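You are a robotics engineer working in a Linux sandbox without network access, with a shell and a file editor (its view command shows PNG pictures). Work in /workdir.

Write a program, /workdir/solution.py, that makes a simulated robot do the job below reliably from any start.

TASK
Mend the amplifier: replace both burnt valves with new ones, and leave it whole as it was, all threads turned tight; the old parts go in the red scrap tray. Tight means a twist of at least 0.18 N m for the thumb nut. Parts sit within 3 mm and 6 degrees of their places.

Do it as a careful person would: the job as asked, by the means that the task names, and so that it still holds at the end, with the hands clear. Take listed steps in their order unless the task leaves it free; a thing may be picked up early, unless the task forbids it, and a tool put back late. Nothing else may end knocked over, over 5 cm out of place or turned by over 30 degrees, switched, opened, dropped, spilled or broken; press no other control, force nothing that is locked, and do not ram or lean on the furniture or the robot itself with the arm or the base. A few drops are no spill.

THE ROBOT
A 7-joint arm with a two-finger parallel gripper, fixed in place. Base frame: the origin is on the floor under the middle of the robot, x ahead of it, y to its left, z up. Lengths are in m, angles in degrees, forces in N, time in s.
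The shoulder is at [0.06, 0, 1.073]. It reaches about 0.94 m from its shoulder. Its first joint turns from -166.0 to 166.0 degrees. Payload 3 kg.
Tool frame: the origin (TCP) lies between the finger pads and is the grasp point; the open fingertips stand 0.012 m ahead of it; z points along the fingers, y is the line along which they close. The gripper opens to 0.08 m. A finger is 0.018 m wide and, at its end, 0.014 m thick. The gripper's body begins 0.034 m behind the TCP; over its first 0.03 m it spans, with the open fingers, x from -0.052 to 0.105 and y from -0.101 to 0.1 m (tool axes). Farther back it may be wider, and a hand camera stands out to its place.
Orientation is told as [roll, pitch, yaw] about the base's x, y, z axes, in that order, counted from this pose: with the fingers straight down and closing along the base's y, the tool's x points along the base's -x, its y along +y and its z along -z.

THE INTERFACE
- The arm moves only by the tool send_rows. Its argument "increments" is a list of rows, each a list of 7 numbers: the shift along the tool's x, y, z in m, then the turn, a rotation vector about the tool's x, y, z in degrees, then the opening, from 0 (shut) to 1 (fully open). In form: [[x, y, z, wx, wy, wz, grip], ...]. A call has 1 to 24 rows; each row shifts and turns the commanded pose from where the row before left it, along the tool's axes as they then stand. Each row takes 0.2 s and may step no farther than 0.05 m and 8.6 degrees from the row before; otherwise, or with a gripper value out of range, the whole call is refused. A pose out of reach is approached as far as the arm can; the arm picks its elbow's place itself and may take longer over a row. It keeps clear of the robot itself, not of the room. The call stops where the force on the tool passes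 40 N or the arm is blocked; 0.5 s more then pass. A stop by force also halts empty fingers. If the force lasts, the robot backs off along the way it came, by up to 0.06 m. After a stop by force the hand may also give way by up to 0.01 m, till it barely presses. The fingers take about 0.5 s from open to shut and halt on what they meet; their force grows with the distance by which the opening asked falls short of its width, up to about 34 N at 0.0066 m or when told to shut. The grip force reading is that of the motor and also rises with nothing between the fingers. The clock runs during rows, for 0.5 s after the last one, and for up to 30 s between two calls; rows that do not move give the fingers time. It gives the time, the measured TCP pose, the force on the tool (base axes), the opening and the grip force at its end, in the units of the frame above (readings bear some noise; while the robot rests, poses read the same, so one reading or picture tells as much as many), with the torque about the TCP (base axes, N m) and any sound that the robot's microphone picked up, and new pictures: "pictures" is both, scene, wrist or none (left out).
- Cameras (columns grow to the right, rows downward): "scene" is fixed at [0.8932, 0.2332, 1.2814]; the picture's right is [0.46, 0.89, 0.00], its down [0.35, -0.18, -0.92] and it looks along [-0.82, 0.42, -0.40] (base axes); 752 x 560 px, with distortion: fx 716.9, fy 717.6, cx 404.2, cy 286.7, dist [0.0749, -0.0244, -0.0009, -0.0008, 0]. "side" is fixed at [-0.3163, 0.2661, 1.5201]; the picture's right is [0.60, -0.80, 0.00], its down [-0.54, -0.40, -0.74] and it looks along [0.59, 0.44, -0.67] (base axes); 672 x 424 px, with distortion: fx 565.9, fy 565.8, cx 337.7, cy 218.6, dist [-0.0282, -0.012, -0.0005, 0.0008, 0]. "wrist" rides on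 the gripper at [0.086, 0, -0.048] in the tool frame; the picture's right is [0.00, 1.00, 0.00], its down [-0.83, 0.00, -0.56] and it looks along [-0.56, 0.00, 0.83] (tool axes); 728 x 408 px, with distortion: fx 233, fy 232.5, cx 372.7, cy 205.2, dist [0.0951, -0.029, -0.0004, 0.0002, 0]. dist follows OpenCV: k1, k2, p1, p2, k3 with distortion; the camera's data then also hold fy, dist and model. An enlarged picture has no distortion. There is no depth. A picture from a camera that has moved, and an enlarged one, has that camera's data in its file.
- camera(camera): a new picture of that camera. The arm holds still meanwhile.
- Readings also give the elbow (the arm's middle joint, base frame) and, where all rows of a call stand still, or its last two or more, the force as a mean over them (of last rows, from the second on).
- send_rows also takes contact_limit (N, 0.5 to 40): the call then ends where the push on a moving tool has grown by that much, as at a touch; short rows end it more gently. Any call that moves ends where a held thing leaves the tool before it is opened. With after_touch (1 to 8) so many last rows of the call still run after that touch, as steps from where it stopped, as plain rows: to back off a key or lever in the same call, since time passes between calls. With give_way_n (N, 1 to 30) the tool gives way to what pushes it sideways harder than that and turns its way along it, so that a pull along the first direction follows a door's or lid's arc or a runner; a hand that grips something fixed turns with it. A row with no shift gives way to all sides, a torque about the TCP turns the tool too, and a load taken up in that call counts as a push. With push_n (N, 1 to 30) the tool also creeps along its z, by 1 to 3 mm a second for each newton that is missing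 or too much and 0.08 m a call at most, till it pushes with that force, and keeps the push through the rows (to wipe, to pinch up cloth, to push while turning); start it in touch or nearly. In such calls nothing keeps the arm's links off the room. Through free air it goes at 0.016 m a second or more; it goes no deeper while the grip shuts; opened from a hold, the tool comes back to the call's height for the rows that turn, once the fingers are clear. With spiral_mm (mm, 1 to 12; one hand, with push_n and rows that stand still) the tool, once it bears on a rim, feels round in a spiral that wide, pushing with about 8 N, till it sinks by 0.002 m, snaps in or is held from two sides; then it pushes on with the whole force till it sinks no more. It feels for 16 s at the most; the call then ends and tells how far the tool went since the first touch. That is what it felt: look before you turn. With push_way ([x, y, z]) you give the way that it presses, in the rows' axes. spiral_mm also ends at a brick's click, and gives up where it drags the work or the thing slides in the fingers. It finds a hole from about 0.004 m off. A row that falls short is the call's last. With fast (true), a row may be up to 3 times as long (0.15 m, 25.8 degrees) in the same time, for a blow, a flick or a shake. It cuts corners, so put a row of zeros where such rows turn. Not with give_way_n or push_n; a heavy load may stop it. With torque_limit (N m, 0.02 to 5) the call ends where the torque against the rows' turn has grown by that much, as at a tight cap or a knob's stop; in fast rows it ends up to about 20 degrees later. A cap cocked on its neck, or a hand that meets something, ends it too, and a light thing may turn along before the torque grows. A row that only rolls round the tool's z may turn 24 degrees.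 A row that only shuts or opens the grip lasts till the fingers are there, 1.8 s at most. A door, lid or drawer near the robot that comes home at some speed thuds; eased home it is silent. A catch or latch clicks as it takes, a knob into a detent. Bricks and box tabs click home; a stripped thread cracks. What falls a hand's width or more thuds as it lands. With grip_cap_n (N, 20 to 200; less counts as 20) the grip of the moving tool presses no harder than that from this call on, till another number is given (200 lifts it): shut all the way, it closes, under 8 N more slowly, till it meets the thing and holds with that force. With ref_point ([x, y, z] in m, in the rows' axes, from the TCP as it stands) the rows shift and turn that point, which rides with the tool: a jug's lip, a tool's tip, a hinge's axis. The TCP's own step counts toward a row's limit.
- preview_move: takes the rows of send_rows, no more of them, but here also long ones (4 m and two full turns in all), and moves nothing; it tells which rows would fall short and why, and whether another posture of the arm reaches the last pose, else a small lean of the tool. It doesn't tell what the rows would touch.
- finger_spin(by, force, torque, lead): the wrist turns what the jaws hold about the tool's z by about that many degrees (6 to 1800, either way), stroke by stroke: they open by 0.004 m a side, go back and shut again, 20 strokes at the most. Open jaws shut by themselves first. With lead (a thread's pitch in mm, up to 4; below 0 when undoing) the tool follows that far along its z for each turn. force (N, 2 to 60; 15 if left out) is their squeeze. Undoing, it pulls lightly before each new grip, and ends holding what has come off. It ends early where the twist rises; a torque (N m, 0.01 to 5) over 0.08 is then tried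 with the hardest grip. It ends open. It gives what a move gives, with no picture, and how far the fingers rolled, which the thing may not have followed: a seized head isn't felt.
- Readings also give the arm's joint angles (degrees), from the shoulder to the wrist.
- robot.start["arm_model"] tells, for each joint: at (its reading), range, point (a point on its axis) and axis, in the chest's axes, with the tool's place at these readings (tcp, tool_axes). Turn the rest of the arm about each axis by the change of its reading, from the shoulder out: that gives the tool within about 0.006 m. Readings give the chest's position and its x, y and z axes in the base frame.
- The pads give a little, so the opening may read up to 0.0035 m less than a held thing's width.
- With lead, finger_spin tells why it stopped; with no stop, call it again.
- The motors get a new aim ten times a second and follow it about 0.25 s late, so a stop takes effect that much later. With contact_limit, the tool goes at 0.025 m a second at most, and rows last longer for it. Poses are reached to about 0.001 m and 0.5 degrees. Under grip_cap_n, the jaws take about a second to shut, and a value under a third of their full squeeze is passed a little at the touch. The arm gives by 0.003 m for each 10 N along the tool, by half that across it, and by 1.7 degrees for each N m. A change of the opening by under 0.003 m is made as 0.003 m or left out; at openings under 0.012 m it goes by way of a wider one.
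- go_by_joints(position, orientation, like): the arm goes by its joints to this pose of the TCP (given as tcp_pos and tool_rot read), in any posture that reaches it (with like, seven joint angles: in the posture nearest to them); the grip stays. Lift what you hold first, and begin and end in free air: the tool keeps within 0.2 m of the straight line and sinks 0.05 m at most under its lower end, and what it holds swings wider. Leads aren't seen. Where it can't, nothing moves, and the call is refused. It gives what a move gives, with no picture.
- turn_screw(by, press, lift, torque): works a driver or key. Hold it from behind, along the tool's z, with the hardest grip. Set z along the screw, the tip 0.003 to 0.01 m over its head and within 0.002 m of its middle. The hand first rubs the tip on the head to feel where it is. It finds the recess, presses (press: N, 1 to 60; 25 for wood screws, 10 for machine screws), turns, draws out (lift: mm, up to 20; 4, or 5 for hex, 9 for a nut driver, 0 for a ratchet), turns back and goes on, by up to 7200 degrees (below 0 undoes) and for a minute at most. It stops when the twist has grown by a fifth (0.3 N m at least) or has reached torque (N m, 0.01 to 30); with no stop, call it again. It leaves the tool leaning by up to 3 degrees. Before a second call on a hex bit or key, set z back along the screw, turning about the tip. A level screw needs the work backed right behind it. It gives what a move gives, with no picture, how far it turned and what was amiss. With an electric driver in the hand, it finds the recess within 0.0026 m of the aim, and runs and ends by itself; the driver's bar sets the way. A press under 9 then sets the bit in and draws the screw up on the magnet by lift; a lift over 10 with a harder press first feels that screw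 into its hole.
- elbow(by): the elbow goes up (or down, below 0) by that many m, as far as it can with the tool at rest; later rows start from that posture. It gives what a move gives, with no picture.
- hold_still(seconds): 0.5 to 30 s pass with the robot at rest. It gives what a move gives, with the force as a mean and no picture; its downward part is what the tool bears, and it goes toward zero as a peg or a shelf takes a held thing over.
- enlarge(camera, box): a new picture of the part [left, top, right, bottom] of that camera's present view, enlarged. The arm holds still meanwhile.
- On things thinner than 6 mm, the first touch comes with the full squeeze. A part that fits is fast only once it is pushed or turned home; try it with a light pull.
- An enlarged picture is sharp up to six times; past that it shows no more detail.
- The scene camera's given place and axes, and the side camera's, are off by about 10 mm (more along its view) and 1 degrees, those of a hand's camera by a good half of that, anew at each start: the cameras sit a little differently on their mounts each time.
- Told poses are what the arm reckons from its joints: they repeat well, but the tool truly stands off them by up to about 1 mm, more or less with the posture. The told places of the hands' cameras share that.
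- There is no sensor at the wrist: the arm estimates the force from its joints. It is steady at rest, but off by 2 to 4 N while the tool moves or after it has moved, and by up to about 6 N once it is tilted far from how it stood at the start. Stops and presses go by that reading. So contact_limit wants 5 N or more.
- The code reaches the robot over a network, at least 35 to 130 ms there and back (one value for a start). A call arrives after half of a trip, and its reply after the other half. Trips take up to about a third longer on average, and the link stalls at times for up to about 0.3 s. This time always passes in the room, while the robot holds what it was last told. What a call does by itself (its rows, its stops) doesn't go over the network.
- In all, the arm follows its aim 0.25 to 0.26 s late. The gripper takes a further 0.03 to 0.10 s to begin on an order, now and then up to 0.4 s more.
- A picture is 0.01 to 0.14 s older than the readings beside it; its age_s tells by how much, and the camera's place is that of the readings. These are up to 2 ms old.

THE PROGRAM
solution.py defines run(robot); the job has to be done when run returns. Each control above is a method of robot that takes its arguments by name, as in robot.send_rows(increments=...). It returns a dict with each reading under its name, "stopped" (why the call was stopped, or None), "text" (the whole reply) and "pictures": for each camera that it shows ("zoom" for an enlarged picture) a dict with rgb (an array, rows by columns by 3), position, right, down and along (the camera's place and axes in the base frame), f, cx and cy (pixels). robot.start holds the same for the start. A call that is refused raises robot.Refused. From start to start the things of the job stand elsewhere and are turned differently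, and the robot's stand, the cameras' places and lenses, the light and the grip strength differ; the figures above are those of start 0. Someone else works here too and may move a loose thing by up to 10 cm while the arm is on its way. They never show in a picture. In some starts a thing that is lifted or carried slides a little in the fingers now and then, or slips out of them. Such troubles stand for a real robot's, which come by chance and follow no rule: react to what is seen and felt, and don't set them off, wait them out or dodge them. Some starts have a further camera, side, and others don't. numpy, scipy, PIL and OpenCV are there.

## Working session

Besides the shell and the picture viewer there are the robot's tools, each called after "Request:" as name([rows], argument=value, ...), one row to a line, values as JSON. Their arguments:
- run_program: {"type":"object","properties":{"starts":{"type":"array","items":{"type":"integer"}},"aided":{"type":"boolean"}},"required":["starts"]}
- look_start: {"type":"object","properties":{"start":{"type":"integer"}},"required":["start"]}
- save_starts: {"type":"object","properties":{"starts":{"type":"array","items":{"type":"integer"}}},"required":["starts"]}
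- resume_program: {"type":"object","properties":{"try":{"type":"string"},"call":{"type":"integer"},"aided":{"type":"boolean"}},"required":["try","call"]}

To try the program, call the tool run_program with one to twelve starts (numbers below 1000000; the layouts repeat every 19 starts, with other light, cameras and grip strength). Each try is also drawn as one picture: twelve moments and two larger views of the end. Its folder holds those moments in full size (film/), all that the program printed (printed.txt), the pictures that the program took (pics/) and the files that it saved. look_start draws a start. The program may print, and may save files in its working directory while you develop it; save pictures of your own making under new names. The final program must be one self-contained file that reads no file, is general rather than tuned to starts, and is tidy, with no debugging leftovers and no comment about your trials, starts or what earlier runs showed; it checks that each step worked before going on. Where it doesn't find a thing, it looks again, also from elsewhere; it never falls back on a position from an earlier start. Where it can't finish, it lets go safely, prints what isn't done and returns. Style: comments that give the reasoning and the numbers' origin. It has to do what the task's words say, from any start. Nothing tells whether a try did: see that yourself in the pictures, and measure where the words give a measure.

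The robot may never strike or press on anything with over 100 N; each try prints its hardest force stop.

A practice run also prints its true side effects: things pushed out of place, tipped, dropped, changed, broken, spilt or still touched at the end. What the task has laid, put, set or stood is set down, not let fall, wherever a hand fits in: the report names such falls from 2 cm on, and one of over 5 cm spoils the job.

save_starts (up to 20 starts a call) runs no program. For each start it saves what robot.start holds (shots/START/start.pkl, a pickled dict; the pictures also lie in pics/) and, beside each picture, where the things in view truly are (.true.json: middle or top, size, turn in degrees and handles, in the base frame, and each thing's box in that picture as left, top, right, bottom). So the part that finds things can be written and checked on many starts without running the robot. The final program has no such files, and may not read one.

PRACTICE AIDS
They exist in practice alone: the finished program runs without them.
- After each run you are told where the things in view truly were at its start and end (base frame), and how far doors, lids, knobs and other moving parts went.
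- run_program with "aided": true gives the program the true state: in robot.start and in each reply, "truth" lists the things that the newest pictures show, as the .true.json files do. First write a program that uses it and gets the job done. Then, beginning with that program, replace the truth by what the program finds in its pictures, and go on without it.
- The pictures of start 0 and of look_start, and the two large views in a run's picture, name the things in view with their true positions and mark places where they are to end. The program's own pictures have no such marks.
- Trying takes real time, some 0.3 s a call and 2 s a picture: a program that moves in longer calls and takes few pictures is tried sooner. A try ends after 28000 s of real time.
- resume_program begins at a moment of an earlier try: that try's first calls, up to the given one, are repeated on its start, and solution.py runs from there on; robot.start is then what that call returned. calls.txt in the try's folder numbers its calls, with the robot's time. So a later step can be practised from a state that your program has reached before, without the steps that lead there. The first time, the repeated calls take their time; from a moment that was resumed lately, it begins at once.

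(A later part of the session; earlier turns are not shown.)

```bash
cd /workdir/dev; sed -n 700,1200p /tmp/final_solution.py
```

```text
    return [box(pose, [-HOLDER_HALF[0], -HOLDER_HALF[1], 0], [*HOLDER_HALF, HOLDER_HEIGHT])]


def tray_solids(pose):
    x, y = TRAY_HALF
    outside = box(pose, [-x, -y, 0], [x, y, TRAY_HEIGHT])
    inside = box(pose, [TRAY_WALL - x, TRAY_WALL - y, TRAY_FLOOR], [x - TRAY_WALL, y - TRAY_WALL, 1.0])
    return [lambda points: np.maximum(outside(points), -inside(points))]


def card_face(pose):
    return pose[0], pose[1] @ rot_x(-CARD_LEAN)


def card_solids(pose):
    return [box(card_face(pose), [-CARD_WIDTH, 0, -0.01], [0, 0.15, CARD_LENGTH])]


SOLIDS = dict(amp=amp_solids, bar=bar_solids, nut=nut_solids, old=valve_solids, new=valve_solids,
              holder=holder_solids, tray=tray_solids, card=card_solids)


def kind(name):
    return name.split()[0]


def prism(loop, height):
    return np.vstack([loop, loop + height * UP])


VALVE_SKIN = np.vstack([ring(r, z, count=12) for r, z in (
    (0.004, -SPIGOT_LENGTH), (PINS_RADIUS, -PINS_LENGTH), (BASE_RADIUS, 0), (BASE_RADIUS, 0.01),
    (BASE_RADIUS, BASE_HEIGHT), (GLASS_RADIUS, 0.033), (GLASS_RADIUS, 0.045), (GLASS_RADIUS, DOME_CENTRE),
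    (0.010, VALVE_TOP - 0.004), (0.003, VALVE_TOP))])
NUT_SKIN = np.vstack([ring(r, z, count=12) for r, z in (
    (NECK_RADIUS, 0), (NUT_RADIUS, NUT_NECK), (NUT_RADIUS, NUT_HEIGHT))])
SKINS = dict(old=VALVE_SKIN, new=VALVE_SKIN, nut=NUT_SKIN,
             bar=prism(subdivide(rounded_rectangle(*BAR_HALF, 0.002, 0), 0.008), BAR_THICKNESS),
             holder=prism(subdivide(rounded_rectangle(*HOLDER_HALF, 0.001, 0), 0.008), HOLDER_HEIGHT))


# Outlines depend on the eye's place in the thing's frame. Each is a loop of points, its contrast
# and, if only a part of it can be trusted, a test for that part.

def deck_outlines(eye):
    arrows = [(np.array([[x, ARROW_TIP, ARROW_TOP], [x - ARROW_HALF, ARROW_BASE, ARROW_TOP],
                         [x + ARROW_HALF, ARROW_BASE, ARROW_TOP]]), REDDER) for x in SOCKET_X]
    half_depth = (DECK_BACK - DECK_FRONT) / 2
    deck = rounded_rectangle(DECK_HALF, half_depth, 0.001, DECK) + [0, DECK_FRONT + half_depth, 0]
    return arrows + [(deck, None, lambda p: p[:, 1] < 0.04)]


def bar_outlines(eye):
    body = prism(rounded_rectangle(*BAR_HALF, 0.006, 0.0), BAR_THICKNESS)

    def near_rim(x):        # the far rim has the hole's own brown wall beside it, and no contrast
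        return lambda p: np.sum((p - [x, 0, 0])[:, :2] * unit(eye - [x, 0, 0])[:2], 1) > -0.001

    return [(silhouette(body, eye), None)] + [(ring(BAR_HOLE, BAR_THICKNESS, x), None, near_rim(x)) for x in SOCKET_X]


def nut_face_outlines(eye):
    return [(ring(NUT_FACE, NUT_HEIGHT), YELLOWER), (ring(NUT_HOLE, NUT_HEIGHT), -YELLOWER)]


def nut_outlines(eye):
    """Head and neck where they stand out against the background, and the hole unless seen at a slant."""
    def beside(solid):
        return lambda p: solid(p + np.linspace(-0.02, 0.02, 21)[:, None, None] * unit(eye - p)).min(0) > 0.0005

    head, neck = nut_solids(ORIGIN)
    return [(silhouette(prism(ring(NUT_RADIUS, NUT_NECK), NUT_HEIGHT - NUT_NECK), eye), -GREYER, beside(neck)),
            (silhouette(prism(ring(NECK_RADIUS, 0.0), NUT_NECK), eye), -GREYER, beside(head)),
            (ring(NUT_HOLE, NUT_HEIGHT * (eye[2] > 0)), DARKER, lambda p: np.abs(unit(eye - p)[:, 2]) > 0.4)]


def whole_amp_outlines(eye):
    """The amplifier with its bar and nut on."""
    outlines = deck_outlines(eye)
    for part, z in ((bar_outlines, POST_TOP), (nut_face_outlines, NUT_SEAT)):
        for loop, contrast, *keep in part(eye - z * UP):
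            outlines.append((loop + z * UP, contrast, *keep))
    return outlines


def assembled_solids(pose):
    valves = [valve_solids(lifted(pose, SOCKET_TOP, x)) for x in SOCKET_X]
    return (amp_solids(pose) + valves[0] + valves[1] + bar_solids(lifted(pose, POST_TOP))
            + nut_solids(lifted(pose, NUT_SEAT)))


def valve_outlines(eye):
    """The black base and spigot. The glass hardly shows, and its dome is a mirror."""
    base = silhouette(prism(ring(BASE_RADIUS, 0.0), BASE_HEIGHT), eye)
    spigot = silhouette(np.vstack([ring(0.004, 0.0), ring(0.004, 0.002 - SPIGOT_LENGTH),
                                   ring(0.002, -SPIGOT_LENGTH)]), eye)
    return [(base, DARKER), (spigot, DARKER, lambda p: (p[:, 2] < -0.007) & (eye[2] < 0.04))]


def upright_outlines(eye):
    """A standing valve. Seen this steeply, its base mirrors the wood, but its shoulder stays grey."""
    toward = unit(eye[:2])
    base = silhouette(prism(ring(BASE_RADIUS, 0.0), BASE_HEIGHT), eye)
    return [(ring(BASE_RADIUS, BASE_HEIGHT), GREYER, lambda p: p[:, :2] @ toward > -0.006),
            (base, DARKER, lambda p: p[:, 2] < BASE_HEIGHT / 2)]


def find_mark(view, pose, solids):
    """How clearly the white mark shows at each degree round a valve's base; NaN where it can't be seen.

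    The mark is 12 degrees wide. Blue sets it off best from the black base and the wood that it mirrors.
    """
    points = place(pose, np.stack([ring(BASE_RADIUS, z, count=360) for z in np.linspace(0.005, 0.015, 7)]))
    colours, seen = view.read(view.project(points))
    seen &= view.sees(points.reshape(-1, 3), solids, margin=0.001).reshape(seen.shape)
    seen &= np.abs(wrap(np.arange(360) - heading(local(pose, view.pose()[0])))) < 75
    blue = np.sum(np.log(colours[..., 2] + 20) * seen, 0) / np.where(seen.sum(0) >= 3, seen.sum(0), np.nan)

    def mean(first, last):
        return np.mean([np.roll(blue, -k) for k in range(first, last + 1)], 0)

    return mean(-6, 6) - np.maximum(mean(-15, -9), mean(9, 15))


def holder_outlines(eye):
    top = rounded_rectangle(*HOLDER_HALF, 0.0005, HOLDER_HEIGHT)
    return [(top, None)] + [(ring(HOLDER_HOLE, HOLDER_HEIGHT, x), DARKER) for x in HOLE_X]


def tray_outlines(eye):
    return [(silhouette(prism(rounded_rectangle(*TRAY_HALF, 0.012, 0.0), TRAY_HEIGHT), eye), REDDER)]


def card_outlines(eye):
    corners = [[0, 0, 0], [0, 0, CARD_LENGTH], [-CARD_WIDTH, 0, CARD_LENGTH], [-CARD_WIDTH, 0, 0]]
    return [(place(card_face(ORIGIN), corners), GREYER, lambda p: p[:, 2] < 0.05)]


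# Patterns rate the places of a picture that is laid flat on a level; see search.

def frame_round(half_x, half_y, gap, width):
    inner = within(-half_x - gap, half_x + gap, -half_y - gap, half_y + gap)
    outer = within(-half_x - gap - width, half_x + gap + width, -half_y - gap - width, half_y + gap + width)
    return lambda x, y: outer(x, y) & ~inner(x, y)


def amp_pattern(colours):
    """Its two red arrows on the grey deck."""
    def arrow(x0, r0, r1):
        return lambda x, y: around(r0, r1, x0)(x, y - (ARROW_TIP + 2 * ARROW_BASE) / 3)

    def score(mean, yaw):
        return np.minimum(*(mean(colours.red, arrow(x, 0, 0.003)) - mean(colours.red, arrow(x, 0.008, 0.012))
                            for x in SOCKET_X))
    return score


def bar_pattern(colours):
    """A brown strip with a hole at either end."""
    def holes(x, y):
        return np.hypot(np.abs(x) - SOCKET_X[1], y) < 0.007

    def body(x, y):
        return (within(-0.053, 0.053, -0.014, 0.014)(x, y) & (np.hypot(x, y) > 0.018)
                & (np.hypot(np.abs(x) - SOCKET_X[1], y) > 0.011))

    rim = frame_round(*BAR_HALF, 0.006, 0.008)
    return lambda mean, yaw: mean(colours.brown, body) - mean(colours.brown, rim) - mean(colours.brown, holes) / 2


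def nut_pattern(colours):
    return lambda mean, yaw: mean(colours.brass, around(0.004, 0.011)) - mean(colours.brass, around(0.018, 0.026))


def tray_pattern(colours):
    inside, rim = frame_round(*TRAY_HALF, -0.016, 0.014), frame_round(*TRAY_HALF, 0.003, 0.014)
    return lambda mean, yaw: mean(colours.red, inside) - mean(colours.red, rim)


def burnt_pattern(colours):
    """A lying old valve: a black base, brown glass and a dome gone white."""
    black, brown = colours.grey * colours.dark, (1 - colours.grey) * (1 - colours.red) * colours.seen
    return lambda mean, yaw: np.minimum.reduce([mean(black, within(0.002, 0.018, -0.010, 0.010)),
                                                mean(brown, within(0.026, 0.054, -0.009, 0.009)),
                                                mean(colours.grey * (1 - black), within(0.063, 0.070, -0.006, 0.006))])


def valve_pattern(colours):
    """A lying new valve: a black base and a darkish core, with little of the kind round them."""
    stuff = (1 - colours.wood) * (1 - colours.brown) * (1 - colours.red) * (1 - colours.pale) * colours.seen
    black = colours.grey * colours.dark
    rim = frame_round(0.040, BASE_RADIUS, 0.005, 0.008)

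    def score(mean, yaw):
        body = np.minimum(mean(black, within(0.002, 0.018, -0.012, 0.012)),
                          mean(stuff, within(0.022, 0.064, -0.008, 0.008)))
        return body - mean(stuff, lambda x, y: rim(x - 0.030, y))
    return score


def holder_pattern(colours):
    """Wood on wood: it shows by its straight edges and its two holes, dark or with a valve in them."""
    gy, gx = np.gradient(cv2.GaussianBlur(colours.light, (0, 0), 0.7))
    strength, normal = ramp(np.hypot(gx, gy), 0.015, 0.06) * colours.seen, np.arctan2(gy, gx)
    light = np.clip(colours.light - colours.wood_light, -0.7, 0.3)
    x1, y1 = HOLDER_HALF

    def score(mean, yaw):
        ends = strength * np.cos(2 * (normal - np.radians(yaw)))
        edges = (mean(ends, lambda x, y: within(x1 - 0.002, x1 + 0.002, -y1, y1)(np.abs(x), y))
                 - 2 * mean(ends, lambda x, y: within(-x1, x1, y1 - 0.002, y1 + 0.002)(x, np.abs(y)))) / 3
        holes = [mean(light, around(0.014, 0.020, x)) - mean(light, around(0, 0.009, x)) for x in HOLE_X]
        return (edges + sum(np.clip(hole, 0, 0.4) for hole in holes)) * mean(colours.wood, within(-x1, x1, -y1, y1))
    return score


def card_pattern(colours):
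    """The right end of its foot: white behind, bench in front and beside."""
    white = colours.grey * (1 - colours.dark)

    def score(mean, yaw):
        behind = np.minimum(mean(white, within(-0.06, -0.002, 0.002, 0.012)),
                            mean(white, within(-0.012, -0.002, 0.002, 0.03)))
        in_front = mean(white, within(-0.06, 0.0, -0.014, -0.002))
        return behind - in_front - mean(white, within(0.004, 0.024, -0.01, 0.012))
    return score


LYING = rot_y(90.0)     # a valve on its side, dome toward x
# For each kind: pattern, its height over the thing's foot, its radius, the yaws to try, outlines.
LOOKS = dict(amp=(amp_pattern, ARROW_TOP, 0.06, range(-45, 46, 3), deck_outlines),
             bar=(bar_pattern, BAR_THICKNESS, 0.08, range(0, 180, 6), bar_outlines),
             nut=(nut_pattern, NUT_HEIGHT, 0.03, [0], nut_outlines),
             tray=(tray_pattern, TRAY_HEIGHT, 0.135, range(0, 180, 5), tray_outlines),
             holder=(holder_pattern, HOLDER_HEIGHT, 0.076, range(0, 180, 3), holder_outlines),
             card=(card_pattern, 0.0, 0.065, range(-9, 10, 3), card_outlines),
             new=(valve_pattern, BASE_RADIUS, 0.09, range(0, 360, 8), valve_outlines),
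             old=(burnt_pattern, BASE_RADIUS, 0.09, range(0, 360, 8), valve_outlines))


def spot(sort, view, ground, half, solids=(), count=1):
    """Likely poses of a kind of thing that rests on the level pose ground, within half of its origin."""
    pattern, height, radius, yaws, _ = LOOKS[sort]
    cell = 0.002 if sort != "tray" else 0.003
    reach_x, reach_y = np.broadcast_to(half, 2) + radius
    points = plane(ground, (-reach_x, reach_x), (-reach_y, reach_y), height, cell)
    rgb, seen = view.read_plane(points)
    if solids:
        coarse = points[::3, ::3]
        visible = view.sees(coarse.reshape(-1, 3) + 0.002 * UP, solids).reshape(coarse.shape[:2])
        seen &= np.kron(visible, np.ones((3, 3), bool))[:seen.shape[0], :seen.shape[1]]
    found = []
    for score, point, yaw in search(points, cell, radius, pattern(Colours(rgb, seen)), yaws, count):
        R = ground[1] @ rot_z(yaw)
        found.append((score, (point, R @ LYING) if sort in ("new", "old") else (point - height * UP, R)))
    return found


def spot_tray(view):
    """Rough place of the largest red patch that is as large as the tray, or None."""
    red = cv2.morphologyEx(np.uint8(Colours(cv2.blur(view.rgb, (3, 3)), view.open > 0).red > 0.5),
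                           cv2.MORPH_OPEN, np.ones((3, 3), np.uint8))
    count, _, stats, centres = cv2.connectedComponentsWithStats(red)
    for k in sorted(range(1, count), key=lambda k: -stats[k, cv2.CC_STAT_AREA]):
        point = view.hit(centres[k], BENCH_GUESS + TRAY_HEIGHT / 2)
        area = stats[k, cv2.CC_STAT_AREA] * (local(view.pose(), point)[2] / view.f[0]) ** 2
        if 0.002 < area < 0.05 and np.hypot(*point[:2]) < 1.1:
            return point
    return None


def spot_amp(view, near, shoulder):
    """Rough pose of the amplifier, from the bar on top of it; its front faces the robot."""
    score, (p, R) = spot("bar", view, (near * [1, 1, 0] + (BENCH_GUESS + POST_TOP) * UP, np.eye(3)), 0.47)[0]
    if score < 0.55:
        return None
    return p - POST_TOP * UP, R if R[:, 1] @ (p - shoulder) > 0 else R @ rot_z(180)


def sight_on_nut(views, amp):
    """Shift the amplifier, and the camera on its mount, till all views see the brass nut in one place."""
    seat = lifted(amp, NUT_SEAT)
    top = seat[0] + NUT_HEIGHT * UP
    pixels = [view.project(spot("nut", view, seat, 0.035)[0][1][0] + NUT_HEIGHT * UP) for view in views]
    sigma = np.array([0.02, 0.02, 0.001, *MOUNT_DOUBT])

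    def misses(x):
        shift, mount = np.split(x * sigma, [3])
        return np.concatenate([x] + [(view.project(top + shift, mount) - pixel) / view.scale(top) / 0.002
                                     for view, pixel in zip(views, pixels)])

    shift, mount = np.split(optimize.least_squares(misses, np.zeros(9), loss="soft_l1").x * sigma, [3])
    views[0].mount += mount
    return amp[0] + shift, amp[1]


def map_bench(views, ground, solids):
    """Returns the y of the bench's front edge, and a solid for all that is not bare bench behind it.

    What the known solids hide in every view counts as bare; what no view covers, as taken.
    """
    cell, corner = 0.005, np.array([-0.40, -0.45])
    points = plane(ground, (corner[0], 0.75), (corner[1], 0.35), 0.0, cell)
    bare, hidden, covered = (np.zeros(points.shape[:2], bool) for _ in range(3))
    for view in views:
        colours = Colours(*view.read_plane(points))
        visible = view.sees(points.reshape(-1, 3), solids, margin=0.005).reshape(bare.shape)
        bare |= visible & (colours.wood > 0.5)
        covered |= visible & colours.seen
        hidden |= ~visible
    taken = ndimage.binary_opening(~bare & (covered | ~hidden), np.ones((2, 2)))
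    taken |= ndimage.binary_closing(taken, np.ones((5, 5)))
    # The floor and the bench's legs can have its colour, but only in loose patches and narrow tongues.
    parts, _ = ndimage.label(~taken)
    row, column = np.int32(-corner[::-1] / cell)
    taken = parts != parts[row, column]
    edge = int(np.median(np.argmin(taken[:, column - 30:column + 40], axis=0)))
    taken[:edge + 2] = False
    apart = cell * (ndimage.distance_transform_edt(~taken) - ndimage.distance_transform_edt(taken) + taken - 0.5)

    def distance(points):
        p = local(ground, points)
        at = np.moveaxis((p[..., 1::-1] - corner[::-1]) / cell, -1, 0)
        beside = ndimage.map_coordinates(apart, at, order=1, mode="nearest")
        return overshoot(np.stack([beside, p[..., 2] - CLUTTER_HEIGHT], -1))
    return corner[1] + cell * edge, distance


# ---------------------------------------------------------------------------------------------
# Getting about: a model of the bench that every move and every viewpoint is checked against.
# ---------------------------------------------------------------------------------------------

AMPLE = 0.03        # a gap so wide that more is of no use
HOVER = 0.045       # the hand comes and goes straight up, by more than the loose things' height
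TOUCH = 6.0         # N; the force reading is off by up to 4 N while the arm moves


class Scene:
    """Where things are. A thing's name is its kind, with a number if there are several."""

    def __init__(self):
        self.bench = BENCH_GUESS
        self.poses = {}
        self.frame = ORIGIN     # where the amplifier first stood
        self.edge = -np.inf     # of the bench's front, along that frame's y
        self.clutter = []       # solids for whatever else stands on the bench
        self.ignored = []       # things that are thought away, to see whether they are in the way

    def inboard(self, points):
        """How far points are behind the bench's front edge."""
        return local(self.frame, points)[..., 1] - self.edge

    def solids(self, *without):
        solids = [lambda points: points[..., 2] - self.bench] if "bench" not in without else []
        for name, pose in self.poses.items():
            if name not in (*without, *self.ignored):
                solids += SOLIDS[kind(name)](pose)
        return solids + (self.clutter if "clutter" not in without else [])


class Mover(Arm):
    def __init__(self, robot):
        self.scene = Scene()
        self.mount = np.zeros(6)
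        self.held = None        # name of the thing in the hand
        self.in_hand = None     # and its pose in the tool frame
        self.failed = []        # tool poses at which something went wrong
        self.bumps = 0
        super().__init__(robot)
        self.camera = WRIST_CAMERA, self.R.T @ View(robot.start["pictures"]["wrist"]).told[1]

    def gaps(self, p, R, points, solids):
        """For each of many tool poses, the least distance of the tool's points from the solids."""
        middle = (points.min(0) + points.max(0)) / 2
        radius = np.linalg.norm(points - middle, axis=1).max()
        gaps = np.full(len(p), AMPLE)
        for solid in solids:
            near = (solid(p + R @ middle) < radius + AMPLE) & (gaps > -AMPLE / 3)
            if near.any():
                there = solid(p[near, None] + points @ R[near].transpose(0, 2, 1))
                gaps[near] = np.minimum(gaps[near], there.min(1))
        return gaps

    def link_gaps(self, q, solids):
        joints = self.kin.forward(q)[2]
        links = np.concatenate([np.linspace(joints[:, 3], joints[:, 5], 8, axis=1),
                                np.linspace(joints[:, 5], joints[:, 6], 3, axis=1)], 1)
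        return nearest(solids, links).min(1) - LINK_RADIUS

    def body_gaps(self, p, R, q, solids):
        """The same for the hand's body and the arm's links."""
        return np.minimum(self.link_gaps(q, solids), self.gaps(p, R, HAND_BODY, solids))

    def tips(self):
        """Points of the fingers and of what they hold."""
        points = finger_points(self.opening if self.held else max(self.opening, self.asked_opening)).reshape(-1, 3)
        return np.vstack([points, place(self.in_hand, SKINS[kind(self.held)])]) if self.held else points

    def clearances(self, p, R, q):
        solids = self.scene.solids()
        return np.minimum(self.body_gaps(p, R, q, solids), self.gaps(p, R, self.tips(), solids))

    def at_ease(self, station):
        """The nearest station that points straight down at 0.47 to 0.62 m, where no joint is near a stop."""
        out = (station[:3] - self.kin.shoulder) * [1, 1, 0]
        p = station[:3] - out + unit(out) * np.clip(np.linalg.norm(out), 0.47, 0.62)
        return np.array([*p, 0, 0, 0, np.clip(station[6], *self.kin.easiest_twist(p) + [-140, 140])])

    def over(self, station, height):
        return np.array([*station[:2], max(station[2], self.scene.bench + height), *station[3:]])

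    def goal_station(self, p, R):
        return self.station(p, R, self.kin.solve(p, R)[0][0])

    def route(self, goal, worst=8.0):
        """The stations of a free way to a goal, or None. Low ways come first: a fall from them is short."""
        start = self.here()
        ways, higher_end = [[goal]], max(start[2], goal[2]) - self.scene.bench
        for detour in (False, True):
            for height in sorted([0.06, 0.09, 0.13, 0.18, 0.205, 0.23, 0.28, 0.34, higher_end]):
                rise, fall = self.over(start, height), self.over(goal, height)
                ways.append([rise, *map(self.at_ease, (rise, fall) if detour else ()), fall, goal])
        best = None
        for way in ways:
            p, R, _ = self.path(way, 0.012, 6.0)
            q, strain = self.kin.follow(self.q, p, R)
            gaps = self.clearances(p, R, q)
            # The arm cuts corners, so 15 mm are kept, and 10 more for a load that may have slid;
            # except near ends that are closer by design.
            ends = np.minimum(*(gaps[k] + 0.1 * np.linalg.norm(p - p[k], axis=1) for k in (0, -1)))
            lacking = np.max(np.minimum(0.025 if self.held else 0.015, ends - 0.002) - gaps)
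            flaws = 1000 * max(0.0, lacking) + strain.sum()
            if flaws < worst and gaps.min() > min(gaps[0], gaps[-1], 0.004) - 0.002:
                best, worst = way, flaws
            if worst == 0:
                break
        return best

    def travel(self, p, R, way=None):
        goal = self.goal_station(p, R)
        for attempt in range(3):
            if attempt == 2:
                self.regroup(goal)
            self.raise_elbow()
            way = way or self.route(goal, worst=40.0)
            if way is None:
                continue
            places, turns, _ = self.path(way, 0.025 if self.held else 0.04)
            stopped, way = self.pass_through(places, turns), None
            if stopped is None:
                return self.raise_elbow()
            if stopped != "out of reach":
                self.failed.append((p, R))
                self.bumps += 1
                if self.bumps > 3:
                    raise GiveUp("the arm keeps bumping into things that it does not know of")
                raise Mishap(self.closest(), "the arm bumped into something there")
            # A joint is at its stop; a few rows back along the way free it.
            askew = np.linalg.norm(rotvec(turns @ self.R.T), axis=1)
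            at = np.argmin(np.linalg.norm(places - self.p, axis=1) + askew / 200)
            back = slice(max(0, at - 6), at)
            self.go([self.station(*pose, self.q) for pose in zip(places[back][::-1], turns[back][::-1])], 0.04)
        self.failed.append((p, R))
        raise NoRoom("the arm finds no way there")

    def regroup(self, goal):
        """Get out of a wound-up posture, by the joints and above the card, the tallest thing here."""
        self.go([self.over(self.here(), 0.36)], 0.025)
        p, R, twist = (column[-1] for column in self.path([self.at_ease(self.over(goal, 0.36))], 1.0))
        angles = Rotation.from_matrix(R @ FINGERS_DOWN).as_euler("xyz", degrees=True)
        try:
            self.note(self.robot.go_by_joints(position=p.tolist(), orientation=angles.tolist(),
                                              like=self.kin.solve(p, R, twist)[0][0].tolist()))
        except self.robot.Refused:
            self.go([self.at_ease(self.here())], 0.025)

    def closest(self):
        """The name of the thing nearest to the hand and its load."""
        points = place((self.p, self.R), np.vstack([self.tips(), HAND_BODY]))
        return min(self.scene.poses, key=lambda name: nearest(SOLIDS[kind(name)](self.scene.poses[name]), points).min())

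    def raise_elbow(self):
        """The arm lets its elbow sag over time, which brings the forearm down to the things."""
        q, reached = self.kin.solve(self.p, self.R, self.here()[6])
        sag = self.kin.forward(q)[2][0, 3, 2] - self.kin.forward(self.q[None])[2][0, 3, 2]
        if reached[0] and abs(self.q[2] - q[0, 2]) > 15 and sag > 0.02:
            self.note(self.robot.elbow(by=float(sag)))

    def lower(self, p, R, beyond=0.0):
        """Go straight down to a pose, feeling for a touch. Returns how far above it the hand ended.

        A stop takes 0.25 s; at 2.5 mm a row, the push then peaks at about 10 N over the touch.
        A jerk of the arm can pass for a touch, but not twice at one height.
        """
        last = np.inf
        for _ in range(4):
            stations = [self.station([*p[:2], z], R, self.q) for z in (self.p[2], p[2] - beyond)]
            stopped = self.go(stations, 0.0025, contact_limit=TOUCH)
            if "was asked" not in (stopped or "") or self.p[2] < p[2] + 0.0035 or abs(self.p[2] - last) < 0.0015:
                break
            last = self.p[2]
```

Request:
run_program(starts=[300,301])

```text
start 300: the program ran to its end; ended at 921 s after 334 calls; force stops 0; side effects: none; picture: runs/038_start300/film.png
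truly, at the start (base frame, m): retainer bar middle [0.173, 0.725, 0.874], turned -45.0 degrees; power valve middle [0.393, 0.609, 0.755], turned -140.0 degrees; power valve middle [0.438, 0.546, 0.756], turned 125.0 degrees; thumb nut middle [0.173, 0.725, 0.885], turned -45.0 degrees; burnt valve middle [0.146, 0.752, 0.829], turned -45.0 degrees; burnt valve middle [0.2, 0.698, 0.829], turned -45.0 degrees; red scrap tray top [0.278, 0.45, 0.744], turned 134.0 degrees
truly, at the end (base frame, m): retainer bar middle [0.173, 0.724, 0.874], turned -45.0 degrees; power valve middle [0.2, 0.698, 0.829], turned -46.0 degrees; power valve middle [0.146, 0.752, 0.829], turned -45.0 degrees; thumb nut middle [0.173, 0.725, 0.885], turned -118.0 degrees; burnt valve middle [0.252, 0.482, 0.76], turned -49.0 degrees; burnt valve middle [0.308, 0.424, 0.76], turned 125.0 degrees; red scrap tray top [0.278, 0.45, 0.744], turned 134.0 degrees; scrap tray middle [0.278, 0.45, 0.756], turned -46.0 degrees; valve holder middle [0.356, 0.574, 0.752], turned -43.0 degrees; switch washer middle [0.382, 0.305, 0.756], turned -45.0 degrees; small pickup ring middle [0.45, 0.309, 0.757], turned 45.0 degrees; switch nut middle [0.419, 0.269, 0.758], turned -45.0 degrees; large pickup ring middle [0.499, 0.357, 0.757], turned 45.0 degrees; parts board middle [0.507, 0.366, 0.749], turned -45.0 degrees; bridge pickup middle [0.548, 0.407, 0.761], turned 45.0 degrees; switch tip middle [0.45, 0.238, 0.756], turned -45.0 degrees
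nut: it does not seem to be where it was
The amplifier is mended.

start 301: the program ran to its end; ended at 844 s after 282 calls; force stops 0; side effects: none; picture: runs/038_start301/film.png
truly, at the start (base frame, m): retainer bar middle [0.456, 0.513, 0.874], turned -45.0 degrees; power valve middle [0.676, 0.294, 0.755], turned -146.0 degrees; power valve middle [0.757, 0.295, 0.755], turned -4.0 degrees; thumb nut middle [0.456, 0.513, 0.885], turned -45.0 degrees; burnt valve middle [0.429, 0.54, 0.829], turned -45.0 degrees; burnt valve middle [0.483, 0.486, 0.829], turned -45.0 degrees; red scrap tray top [0.573, 0.239, 0.744], turned 126.0 degrees; scrap tray middle [0.573, 0.239, 0.756], turned -54.0 degrees; switch washer middle [0.655, 0.112, 0.756], turned -46.0 degrees; switch nut middle [0.69, 0.075, 0.758], turned -46.0 degrees; valve holder middle [0.683, 0.373, 0.752], turned -46.0 degrees; small pickup ring middle [0.723, 0.114, 0.757], turned 44.0 degrees; amplifier chassis middle [0.481, 0.537, 0.815], turned -45.0 degrees
truly, at the end (base frame, m): retainer bar middle [0.456, 0.512, 0.874], turned -45.0 degrees; power valve middle [0.429, 0.539, 0.829], turned -45.0 degrees; power valve middle [0.483, 0.486, 0.829], turned -45.0 degrees; thumb nut middle [0.456, 0.513, 0.885], turned 82.0 degrees; burnt valve middle [0.602, 0.211, 0.76], turned -55.0 degrees; burnt valve middle [0.551, 0.278, 0.76], turned -7.0 degrees; red scrap tray top [0.573, 0.239, 0.744], turned 126.0 degrees; scrap tray middle [0.573, 0.239, 0.756], turned -54.0 degrees; switch washer middle [0.655, 0.112, 0.756], turned -46.0 degrees; small pickup ring middle [0.723, 0.114, 0.757], turned 44.0 degrees; valve holder middle [0.683, 0.372, 0.752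], turned -46.0 degrees; switch nut middle [0.69, 0.075, 0.758], turned -46.0 degrees; large pickup ring middle [0.772, 0.161, 0.757], turned 44.0 degrees; parts board middle [0.781, 0.17, 0.749], turned -46.0 degrees; switch tip middle [0.721, 0.043, 0.756], turned -46.0 degrees; bridge pickup middle [0.823, 0.21, 0.761], turned 44.0 degrees
The amplifier is mended.
```

```bash
cd /workdir/dev; sed -n 1200,1640p /tmp/final_solution.py
```

```text
            last = self.p[2]
            self.rise(0.006)
        return self.p[2] - p[2]

    def rise(self, by=HOVER):
        self.move(self.p + by * UP, step=0.012)

    def feel_top(self, point, doubt):
        """The height of a flat top near this point, by the shut fingertips; None if they meet none."""
        self.asked_opening = 0.0
        p, R = point + FINGERTIP * UP, down(self.kin.easiest_twist(point) - 45)
        self.travel(p + (doubt + 0.005) * UP, R)
        lowest = doubt + 0.005
        height = self.lower(p - lowest * UP, R) - lowest
        self.rise()
        return point[2] + height if height > -doubt else None

    def picture(self, target=None, radius=0.0):
        """The hand camera's view; with a target, enlarged to that radius round it."""
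        if target is None:
            view = View(self.robot.camera(camera="wrist")["pictures"]["wrist"], self.mount)
        else:
            lens = self.lens_at(self.p, self.R)
            pixels = lens.project(target + radius * np.vstack([np.eye(3), -np.eye(3)]) @ lens.pose()[1].T)
            size = np.array(lens.rgb.shape[1::-1])
            half = size / 2 * np.clip((np.ptp(pixels, axis=0) / size).max(), 1 / 6, 1)   # sharp up to 6 times
            centre = np.clip((pixels.min(0) + pixels.max(0)) / 2, half, size - half)
            reply = self.robot.enlarge(camera="wrist", box=[int(v) for v in (*(centre - half), *(centre + half))])
            view = View(reply["pictures"]["zoom"], self.mount)
        # The picture's own told place is a millimetre off the TCP's; hand and eye have to agree.
        view.told = place((self.p, self.R), WRIST_CAMERA), view.told[1]
        return view.without(place((self.p, self.R), finger_points(self.opening)), 0.002)

    def held_pose(self):
        return chain((self.p, self.R), self.in_hand)

    def lens_at(self, p, R):
        """The hand camera as it would stand at a tool pose."""
        view = View(self.robot.start["pictures"]["wrist"], self.mount)
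        view.told = chain((p, R), self.camera)
        return view

    def viewpoint(self, target, radius, distance, azimuth, elevation, yaw=None, lean=(0.0, 0.0, 0.0)):
        """A pose that shows the target from about that side and the way there, or None.

        All figures are wishes; reach, obstacles and the picture's borders overrule them.
        """
        wish = direction(azimuth, elevation)
        ways = unit([wish + [x, y, 0] for x in np.arange(-3, 4) * 0.2 for y in np.arange(-3, 4) * 0.2])
        eyes = np.concatenate([target + ways * distance * k for k in (1.0, 1.25, 1.6)])
        eye_cost = np.concatenate([angle_between(ways, wish) / 10 + k for k in (0, 1.5, 4)])
        solids = self.scene.solids()
        sight = np.linspace(target + radius * unit(eyes - target), eyes, 25, axis=1)
        eye_cost[nearest(solids, sight).min(1) < 0] += 20
        outward = np.cross(-UP, unit((target - self.kin.shoulder) * [1, 1, 0]))
        leans = [(np.add(lean, k * outward), abs(k) / 12) for k in (0, 15, 30, 45, -15)]
        yaws = np.arange(0, 360, 15.0)
        easiest = self.kin.easiest_twist(target)
        wished_yaw = self.here()[6] if yaw is None else wrap(yaw, easiest)
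        yaw_cost = np.abs(wrap(yaws, easiest) - wished_yaw) / (90 if yaw is None else 15)
        R = np.array([from_rotvec(w) @ down(a) for w, _ in leans for a in yaws])
        cost = eye_cost[:, None] + np.concatenate([yaw_cost + c for _, c in leans])
        seen = np.einsum("ei,rij->erj", target - eyes, R @ self.camera[1])
        # The target belongs between the picture's top and the fingers, 40 and 22 degrees off its middle.
        spread = np.degrees(np.arctan(radius / np.linalg.norm(target - eyes, axis=1)))[:, None]
        row, column = (np.degrees(np.arctan2(seen[..., k], seen[..., 2])) for k in (1, 0))
        lowest = -12 if self.held else 22
        cost += (np.maximum(0, spread - 40 - row) + np.maximum(0, row + spread - lowest)) / 2 + (column / 25) ** 2
        order = np.argsort(cost, axis=None)[:1500]
        for batch in np.split(order, 30):
            e, r = np.unravel_index(batch, cost.shape)
            p = eyes[e] - R[r] @ self.camera[0]
            q, reached = self.kin.solve(p, R[r])
            gaps = self.clearances(p, R[r], q)
            usable = reached & (wrist_bend(q)[0] > 10) & (gaps > 0.02) & (self.tried(p, R[r]) < 0.5)
            for k in np.flatnonzero(usable)[:3]:
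                way = self.route(self.goal_station(p[k], R[r[k]]))
                if way:
                    return p[k], R[r[k]], way
        return None

    def tried(self, p, R):
        """For each pose, how often something went wrong at one that takes up about the same room."""
        count = np.zeros(len(p))
        for q, turned in self.failed:
            closing = 90 - np.abs(90 - angle_between(R[..., 1], turned[:, 1]))
            count += np.exp(-(np.linalg.norm(p - q, axis=1) / 0.03) ** 2 - (closing / 25) ** 2
                            - (angle_between(R[..., 2], turned[:, 2]) / 25) ** 2)
        return count

    def look(self, target, radius, distance=0.2, azimuth=0.0, elevation=90.0, **wishes):
        for _ in range(3):
            found = self.viewpoint(target, radius, distance, azimuth, elevation, **wishes)
            if found is None:
                self.regroup(self.here())
                continue
            with contextlib.suppress(NoRoom):
                self.travel(*found)
                return self.picture(target, radius)
        raise GiveUp("no place to look from is within reach")


# ---------------------------------------------------------------------------------------------
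# Choosing a grasp: it has to have room and be within reach both where a thing is and where it goes.
# ---------------------------------------------------------------------------------------------

# pose: the tool in the thing's frame, closing along its y; gap: each open finger's distance from it.
Grasp = namedtuple("Grasp", "pose width gap cost")
# start and goal are the thing's poses; cost is the sum of all that is not ideal about them.
Plan = namedtuple("Plan", "name grasp start goal cost")

FINGER_ROOM = 0.0015    # what is left of the pictures' and the arm's errors, 1 mm each
BODY_ROOM = 0.005       # the hand's body is known less well


def grasp_at(point, width, pitch=0.0, flip=0, rise=0.0, gap=0.005, cost=0.0):
    """A grasp that comes down the thing's z, or leans toward its x by pitch; rise makes it shallow."""
    R = rot_y(-pitch) @ down(flip)
    return Grasp((np.array(point) - rise * R[:, 2], R), width, gap, cost)


def side_grasps():
    """Across a lying valve's glass or base. The pads reach at least 4 mm past its middle."""
    return [grasp_at([0, 0, along], 2 * radius, pitch, flip, rise, gap, a + b + c + abs(pitch - 70) / 30)
            for along, radius, a in ((0.040, GLASS_RADIUS, 0), (0.032, GLASS_RADIUS, 0.2), (0.049, GLASS_RADIUS, 0.3),
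                                     (0.055, GLASS_RADIUS, 1.5), (0.010, BASE_RADIUS, 1))
            for rise, b in ((-0.001, 0), (0.002, 0.3), (0.005, 1), (0.008, 2.5))
            for gap, c in ((0.005, 0), (0.0025, 1.5))
            for pitch in range(40, 141, 10) for flip in (0, 180)]


def end_grasps():
    """From a lying valve's dome to the rim of its base, for one that has no room at its sides.

    End to end it is 86 mm, more than the jaws open, but 18 to 25 degrees askew it is 74 mm. With
    the pads' middle 19.5 mm off its origin, both touch 4 mm inside their edge and miss the pins.
    """
    grasps = []
    for skew in (18, 25):
        for side in (-120, -90, -60, 60, 90, 120):      # where the rim is touched; 0 is on top
            outward, _, closing = (rot_z(180 + side) @ rot_y(-skew)).T
            low = -BASE_RADIUS * np.sin(np.radians(skew))
            high = DOME_CENTRE * closing[2] + GLASS_RADIUS
            along = unit([1, 0, 0] - closing[0] * closing)
            for y in (closing, -closing):
                R = np.column_stack([np.cross(y, along), y, along])
                corner = np.abs(outward @ R).sum() - 1      # a pad set corner first juts out farther
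                p = (0.0198 + 0.006 * corner) * outward + (low + high) / 2 * closing
                grasps += [Grasp((p - rise * along, R), high - low, (FULL_OPENING - high + low) / 2, 5 * corner + cost)
                           for rise, cost in ((0.0, 4.0), (0.003, 4.3), (0.006, 5.5)) if rise < 0.005 or abs(side) > 60]
    return grasps


def top_grasps(pitches):
    """Over a standing valve's dome. The deeper it is held, the farther it can slide without falling."""
    return [grasp_at([0, 0, z], 2 * GLASS_RADIUS, pitch, flip, gap=0.0055, cost=cost)
            for pitch in pitches for z, cost in ((0.044, 0), (0.050, 1), (0.057, 3)) for flip in (0, 180)]


def holder_grasps():
    return [grasp_at([x, 0, z], 2 * HOLDER_HALF[1], pitch, flip, 0.0, gap, 30 * abs(x) + abs(pitch) / 15 + a + b)
            for x in np.arange(-5, 6) * 0.011 for pitch in (-30, -15, 0, 15, 30) for flip in (0, 180)
            for z, a in ((0.019, 0), (0.024, 1)) for gap, b in ((0.006, 0), (0.003, 1.5))]


def bar_grasps():
    """Across its width. The first two come straight down on its middle, 2 mm short of its underside."""
    return [grasp_at([x, 0, 0.004], 2 * BAR_HALF[1], pitch, flip, 0.0098 + 0.00012 * abs(pitch), gap,
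                     80 * abs(x) + abs(pitch) / 10 + cost)
            for x in (0, -0.016, 0.016, -0.032, 0.032, -0.046, 0.046) for pitch in (0, -15, 15, -30, 30, -45, 45)
            for gap, cost in ((0.008, 0), (0.003, 2)) for flip in (0, 180)]


def nut_grasps():
    """Across its head, from any side, with the pads at least 4 mm past its widest part.

    The first comes straight down, 3 mm short of its underside.
    """
    return [grasp_at([0, 0, 0.010], 2 * NUT_RADIUS, pitch, flip, rise, gap, pitch / 30 + a + b)
            for pitch in range(0, 181, 10) for rise, a in ((0.0048, 0), (0.007, 0.5), (0.009, 2), (0.011, 3))
            for gap, b in ((0.009, 0), (0.003, 2)) for flip in (0, 180)
            if FINGERTIP - rise + 0.005 * abs(direction(pitch)[0]) > 0.004]


def nut_end_grasps():
    """From its top to its underside, for a nut on its side that has no room round its head."""
    poses = [chain(([0, 0, NUT_HEIGHT / 2], rot_x(90)), grasp_at([0, 0, 0], NUT_HEIGHT, rise=0.003, flip=flip).pose)
             for flip in (0, 180)]
    return [Grasp(pose, NUT_HEIGHT, gap, cost) for pose in poses for gap, cost in ((0.007, 3), (0.003, 5))]


def fingertip_touches(point):
    """The shut fingertips on a point, flat or with one edge, at any yaw."""
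    touches = []
    for about, angle in [(rot_x, 0), *itertools.product((rot_x, rot_y), (-40, -20, 20, 40))]:
        R = about(angle) @ down(0)
        tips = finger_points(0.0).reshape(-1, 3) @ R.T
        lowest = tips[tips[:, 2] < tips[:, 2].min() + 0.0005].mean(0)
        touches += [Grasp(chain((point, rot_z(yaw)), (-lowest, R)), 0.0, 0.0, abs(angle) / 15)
                    for yaw in range(0, 360, 30)]
    return touches


def spun(pose, angles, cost=0.0):
    """A round thing's pose, turned about its own axis, as (pose, cost) pairs; cost is per degree."""
    return [((pose[0], pose[1] @ rot_z(angle)), cost * abs(angle)) for angle in angles]


def cheapest(plans):
    return min((plan for plan in plans if plan), key=lambda plan: plan.cost, default=None)


def resting(sort, point, R):
    """The pose in which a thing rests on the level of point, with its middle over that point."""
    skin = SKINS[sort] @ R.T
    middle = (skin.min(0) + skin.max(0)) / 2
    return point - [middle[0], middle[1], skin[:, 2].min()], R


class Planner(Mover):
    caution = 1.0           # the share of these two rooms that is insisted on

    def rate(self, name, pairs):
        """The cost of each (thing's pose, grasp) pair; infinite where there is no room or no reach."""
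        p, R = (np.array(column) for column in zip(*[chain(pose, grasp.pose) for pose, grasp in pairs]))
        opening = np.array([grasp.width + 2 * grasp.gap for _, grasp in pairs])
        solids = self.scene.solids(name)
        # The hand feels its way down, so its fingertips need no room over the bench itself.
        beside = self.scene.solids(name, "bench") + [lambda points: points[..., 2] - self.scene.bench + FINGER_ROOM]
        fingers, body, wrist = np.zeros(len(p)), np.full(len(p), -np.inf), np.zeros(len(p))
        for value in np.unique(opening):
            these = opening == value
            fingers[these] = self.gaps(p[these], R[these], finger_points(value).reshape(-1, 3), beside)
        left = fingers > self.caution * FINGER_ROOM
        if left.any():
            body[left] = self.gaps(p[left], R[left], HAND_BODY, solids)
        for height in (0.0, HOVER):
            left = body > self.caution * BODY_ROOM
            if left.any():
                q, reached = self.kin.solve(p[left] + height * UP, R[left])
                gaps = self.body_gaps(p[left] + height * UP, R[left], q, solids)
                body[left] = np.where(reached, np.minimum(body[left], gaps), -np.inf)
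                ahead, aside = wrist_bend(q)
                wrist[left] += ramp(ahead, 15, -5) * (1 + np.abs(aside) / 10)
        lean = angle_between(R[:, :, 2], -UP)
        # finger_spin and every later turn are better off with the wrist away from its end stops.
        twist = wrap(lean_and_twist(R)[1] - self.kin.easiest_twist(p))
        cost = (3 * ramp(fingers, 0.005, FINGER_ROOM) ** 2 + 3 * ramp(body, 0.020, BODY_ROOM) ** 2
                + (lean / 60) ** 2 + (twist / 200) ** 2 + wrist + 6 * self.tried(p, R))
        return np.where(body > self.caution * BODY_ROOM, cost, np.inf)

    def plan(self, name, grasps, starts, goals):
        """The best way to take a thing to one of its goals, or None. Starts and goals are (pose, cost)."""
        if not goals:
            return None
        first = self.rate(name, [(pose, grasp) for grasp in grasps for pose, _ in starts]).reshape(len(grasps), -1)
        first += np.add.outer([grasp.cost for grasp in grasps], [cost for _, cost in starts])
        goal_costs, order = np.array([cost for _, cost in goals]), np.argsort(first.min(1))
        best = None
        # The grasps that suit the start best are tried at the goals, some 200 pairs at a time.
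        for batch in np.array_split(order, min(len(order), len(order) * len(goals) // 200 + 1))[:60]:
            if first[batch].min() + goal_costs.min() >= (best.cost if best else np.inf):
                break
            total = self.rate(name, [(pose, grasps[k]) for k in batch for pose, _ in goals]).reshape(len(batch), -1)
            total += np.add.outer(first[batch].min(1), goal_costs)
            if total.min() < (best.cost if best else np.inf):
                k, goal = np.unravel_index(total.argmin(), total.shape)
                best = Plan(name, grasps[batch[k]], starts[first[batch[k]].argmin()][0], goals[goal][0], total.min())
        return best

    def free_places(self, name, turns, room, near, count, avoid=None):
        """(pose, cost) pairs for a thing on bare bench, with room round it, the nearest to a point first."""
        sort = kind(name)
        points = plane(self.scene.frame, (-0.36, 0.50), (-0.34, 0.16), 0.0, 0.015).reshape(-1, 3)
        distance = np.linalg.norm((points - self.kin.shoulder)[:, :2], axis=1)
        solids = self.scene.solids(name, "bench") + [self.scene.inboard]
        if avoid is not None:
            tree = spatial.cKDTree(avoid)
            solids.append(lambda points: tree.query(points)[0] - 0.006)
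        # Between 0.33 and 0.76 m from the shoulder, the hand can point straight down at any yaw.
        points = points[(distance > 0.33) & (distance < 0.76) & (nearest(solids, points + 0.01 * UP) > room)]
        # Round things may roll when they are let go.
        brink = 10 * ramp(self.scene.inboard(points), 0.07, 0.02) * (sort in ("new", "nut"))
        places = []
        for R, turn_cost in turns:
            p = points + resting(sort, np.zeros(3), R)[0]
            gaps = self.gaps(p, np.broadcast_to(R, (len(p), 3, 3)), SKINS[sort], solids)
            cost = turn_cost + 10 * np.linalg.norm(points - near, axis=1) + 3 * ramp(gaps, AMPLE, room) + brink
            places += [((p[k], R), cost[k]) for k in np.argsort(cost) if gaps[k] > room][:max(3, count // len(turns))]
        return sorted(places, key=lambda pair: pair[1])[:count]


# ---------------------------------------------------------------------------------------------
# Finding the things on the bench, and finding them again.
# ---------------------------------------------------------------------------------------------

NEW, OLD = ("new 0", "new 1"), ("old 0", "old 1")
# The least pattern score and outline share that are taken for the thing itself.
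CONVINCING = dict(amp=(0.3, 0.45), bar=(0.4, 0.45), nut=(0.3, 0.62), tray=(0.45, 0.5), holder=(0.8, 0.45),
                  card=(0.5, 0.6), new=(0.4, 0.45), old=(0.3, 0.4))
RADIUS = dict(amp=0.13, tray=0.125, holder=0.085, bar=0.07, nut=0.03, new=0.06, old=0.06)   # that a picture needs
THREAD = 0.006          # the nut rests on the thread's start this much above its seat


def is_valve(name):
    return kind(name) in ("new", "old")


def standing(pose):
    return pose[1][2, 2] > 0.7


def middle(name, pose):
    return place(pose, [0, 0, 0.029 if is_valve(name) else DECK if name == "amp" else 0.008])


def footing(name, pose):
    """The point under a thing's middle on the level that it rests on."""
    return np.append(middle(name, pose)[:2], place(pose, SKINS[kind(name)])[:, 2].min())


def same_seat(a, b):
    """Whether two upright poses are on one pin or in one hole."""
    return standing(a) and np.linalg.norm((a[0] - b[0])[:2]) < 0.006 and abs(a[0][2] - b[0][2]) < 0.012


def most_convincing(fits):
    return max(fits, key=lambda pose_and_share: pose_and_share[1])


class Finder(Planner):
    misses = ()             # where the jaws have shut on nothing; twice outweighs what a picture shows

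    def amp(self, x=0.0, y=0.0, z=0.0):
        return place(self.scene.poses["amp"], [x, y, z])

    def front(self):
        """The azimuth that the amplifier's front panel faces."""
        return heading(-self.scene.poses["amp"][1][:, 1])

    def on_bench(self, x, y):
        return place(self.scene.frame, [x, y, 0.0])

    def on_deck(self, point):
        x, y, z = local(self.scene.poses["amp"], point)
        return abs(x) < DECK_HALF and DECK_FRONT < y < DECK_BACK and z > DECK - 0.005

    def in_tray(self, point):
        return "tray" in self.scene.poses and np.all(np.abs(local(self.scene.poses["tray"], point)[:2]) < TRAY_HALF)

    def sockets(self):
        """A valve's poses in the sockets: its mark faces the red arrow in front."""
        return [(self.amp(x, 0, SOCKET_TOP), rot_z(self.front())) for x in SOCKET_X]

    def holes(self):
        return [lifted(self.scene.poses["holder"], HOLDER_HEIGHT, x) for x in HOLE_X]

    def vacant(self, seats, but=None):
        valves = [pose for name, pose in self.scene.poses.items() if is_valve(name) and name != but]
        return [seat for seat in seats if all(np.linalg.norm(pose[0] - seat[0]) > 0.015 for pose in valves)]

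    def seats(self, name):
        """The places on the amplifier that hold a part."""
        if is_valve(name):
            return self.sockets()
        heights = dict(bar=POST_TOP, nut=NUT_SEAT)
        return [lifted(self.scene.poses["amp"], heights[name])] if name in heights else []

    def mounted(self, name):
        return name in self.scene.poses and any(same_seat(self.scene.poses[name], seat) for seat in self.seats(name))

    # The amplifier

    def find_amp(self):
        """Look down on the benches, first where the fixed cameras show the red tray."""
        pictures = self.robot.start["pictures"]
        trays = [spot_tray(View(pictures[camera])) for camera in pictures if camera != "wrist"]
        azimuths = [self.kin.azimuth(tray) + 15 for tray in trays if tray is not None]
        here = self.kin.azimuth(self.p)
        azimuths += sorted(range(-140, 141, 40), key=lambda azimuth: abs(azimuth - here))
        for azimuth in azimuths:
            # From 0.4 m over the bench, the wide hand camera takes in all of it.
            out = self.kin.shoulder + 0.45 * direction(azimuth)
            self.travel(np.append(out[:2], BENCH_GUESS + 0.41), down(azimuth))
            view = self.picture()
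            tray = spot_tray(view)
            amp = None if tray is None else spot_amp(view, tray, self.kin.shoulder)
            if amp is not None and self.calibrate(amp):
                return view, tray
        raise GiveUp("the amplifier was not found")

    def set_amp(self, amp):
        amp = amp[0], rot_z(heading(amp[1][:, 0]))
        self.scene.bench, self.scene.frame = amp[0][2], amp
        self.scene.poses.update(amp=amp, bar=lifted(amp, POST_TOP), nut=lifted(amp, NUT_SEAT))
        self.scene.poses.update(zip(OLD, self.sockets()))
        self.scene.poses["card"] = self.amp(0.42, 0.14), amp[1]         # till it is measured: a wide one

    def calibrate(self, rough):
        """Measure the amplifier from six sides, which also tells how the hand camera sits on its mount."""
        self.set_amp(rough)
        views = []
        for side, elevation, distance, lean in ((0, 75, 0.36, -20), (0, 85, 0.2, 0), (-80, 60, 0.2, 0),
                                                (0, 45, 0.18, 25), (80, 60, 0.2, 0), (170, 80, 0.22, 0)):
            yaw = self.front() + 180 + side
            views.append(self.look(self.amp(0, -0.005, 0.10), 0.075, distance, yaw + 180, elevation,
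                                   yaw=yaw, lean=lean * np.cross(-UP, direction(yaw))))

        def adjust(amp, z_doubt):
            """Fit the outlines; nine tenths of them find their edge when the fit has settled."""
            for _ in range(3):
                pose, share = fit(views, whole_amp_outlines, amp, [0.02, 0.02, z_doubt, 0.03, 0.03, 5],
                                  [0.008, 0.005, 0.003, 0.002, 0.0015, 0.001], assembled_solids(amp), calibrate=True)
                self.set_amp(pose)
                if share > 0.8:
                    break
                amp = self.scene.frame
            return share > 0.7

        if adjust(sight_on_nut(views, rough), 0.005):
            # The pictures hardly tell the amplifier's height from the camera's; a touch on the nut does.
            top = self.feel_top(self.amp(z=NUT_SEAT + NUT_HEIGHT), 0.018)
            if top is not None and adjust(lifted(self.scene.frame, top - self.amp(z=NUT_SEAT + NUT_HEIGHT)[2]), 0.0001):
                return True
        self.mount[:], self.scene = 0, Scene()
        return False

    def move_amp(self, pose):
        """Take a new pose for the amplifier, and for all that rides on it."""
        level = np.append(pose[0][:2], self.scene.bench), rot_z(heading(pose[1][:, 0]))
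        change = chain(level, inverse(self.scene.poses["amp"]))
        for name in [name for name, old in self.scene.poses.items() if name == "amp" or self.on_deck(old[0])]:
            self.scene.poses[name] = chain(change, self.scene.poses[name])

    def find_amp_again(self):
        for side in (None, 0, 60, -60):
            if side is not None:
                score, pose = spot("amp", self.wide_view(self.amp(), side), self.ground(self.amp()), 0.12)[0]
                if score < CONVINCING["amp"][0]:
                    continue
                self.move_amp(pose)
```

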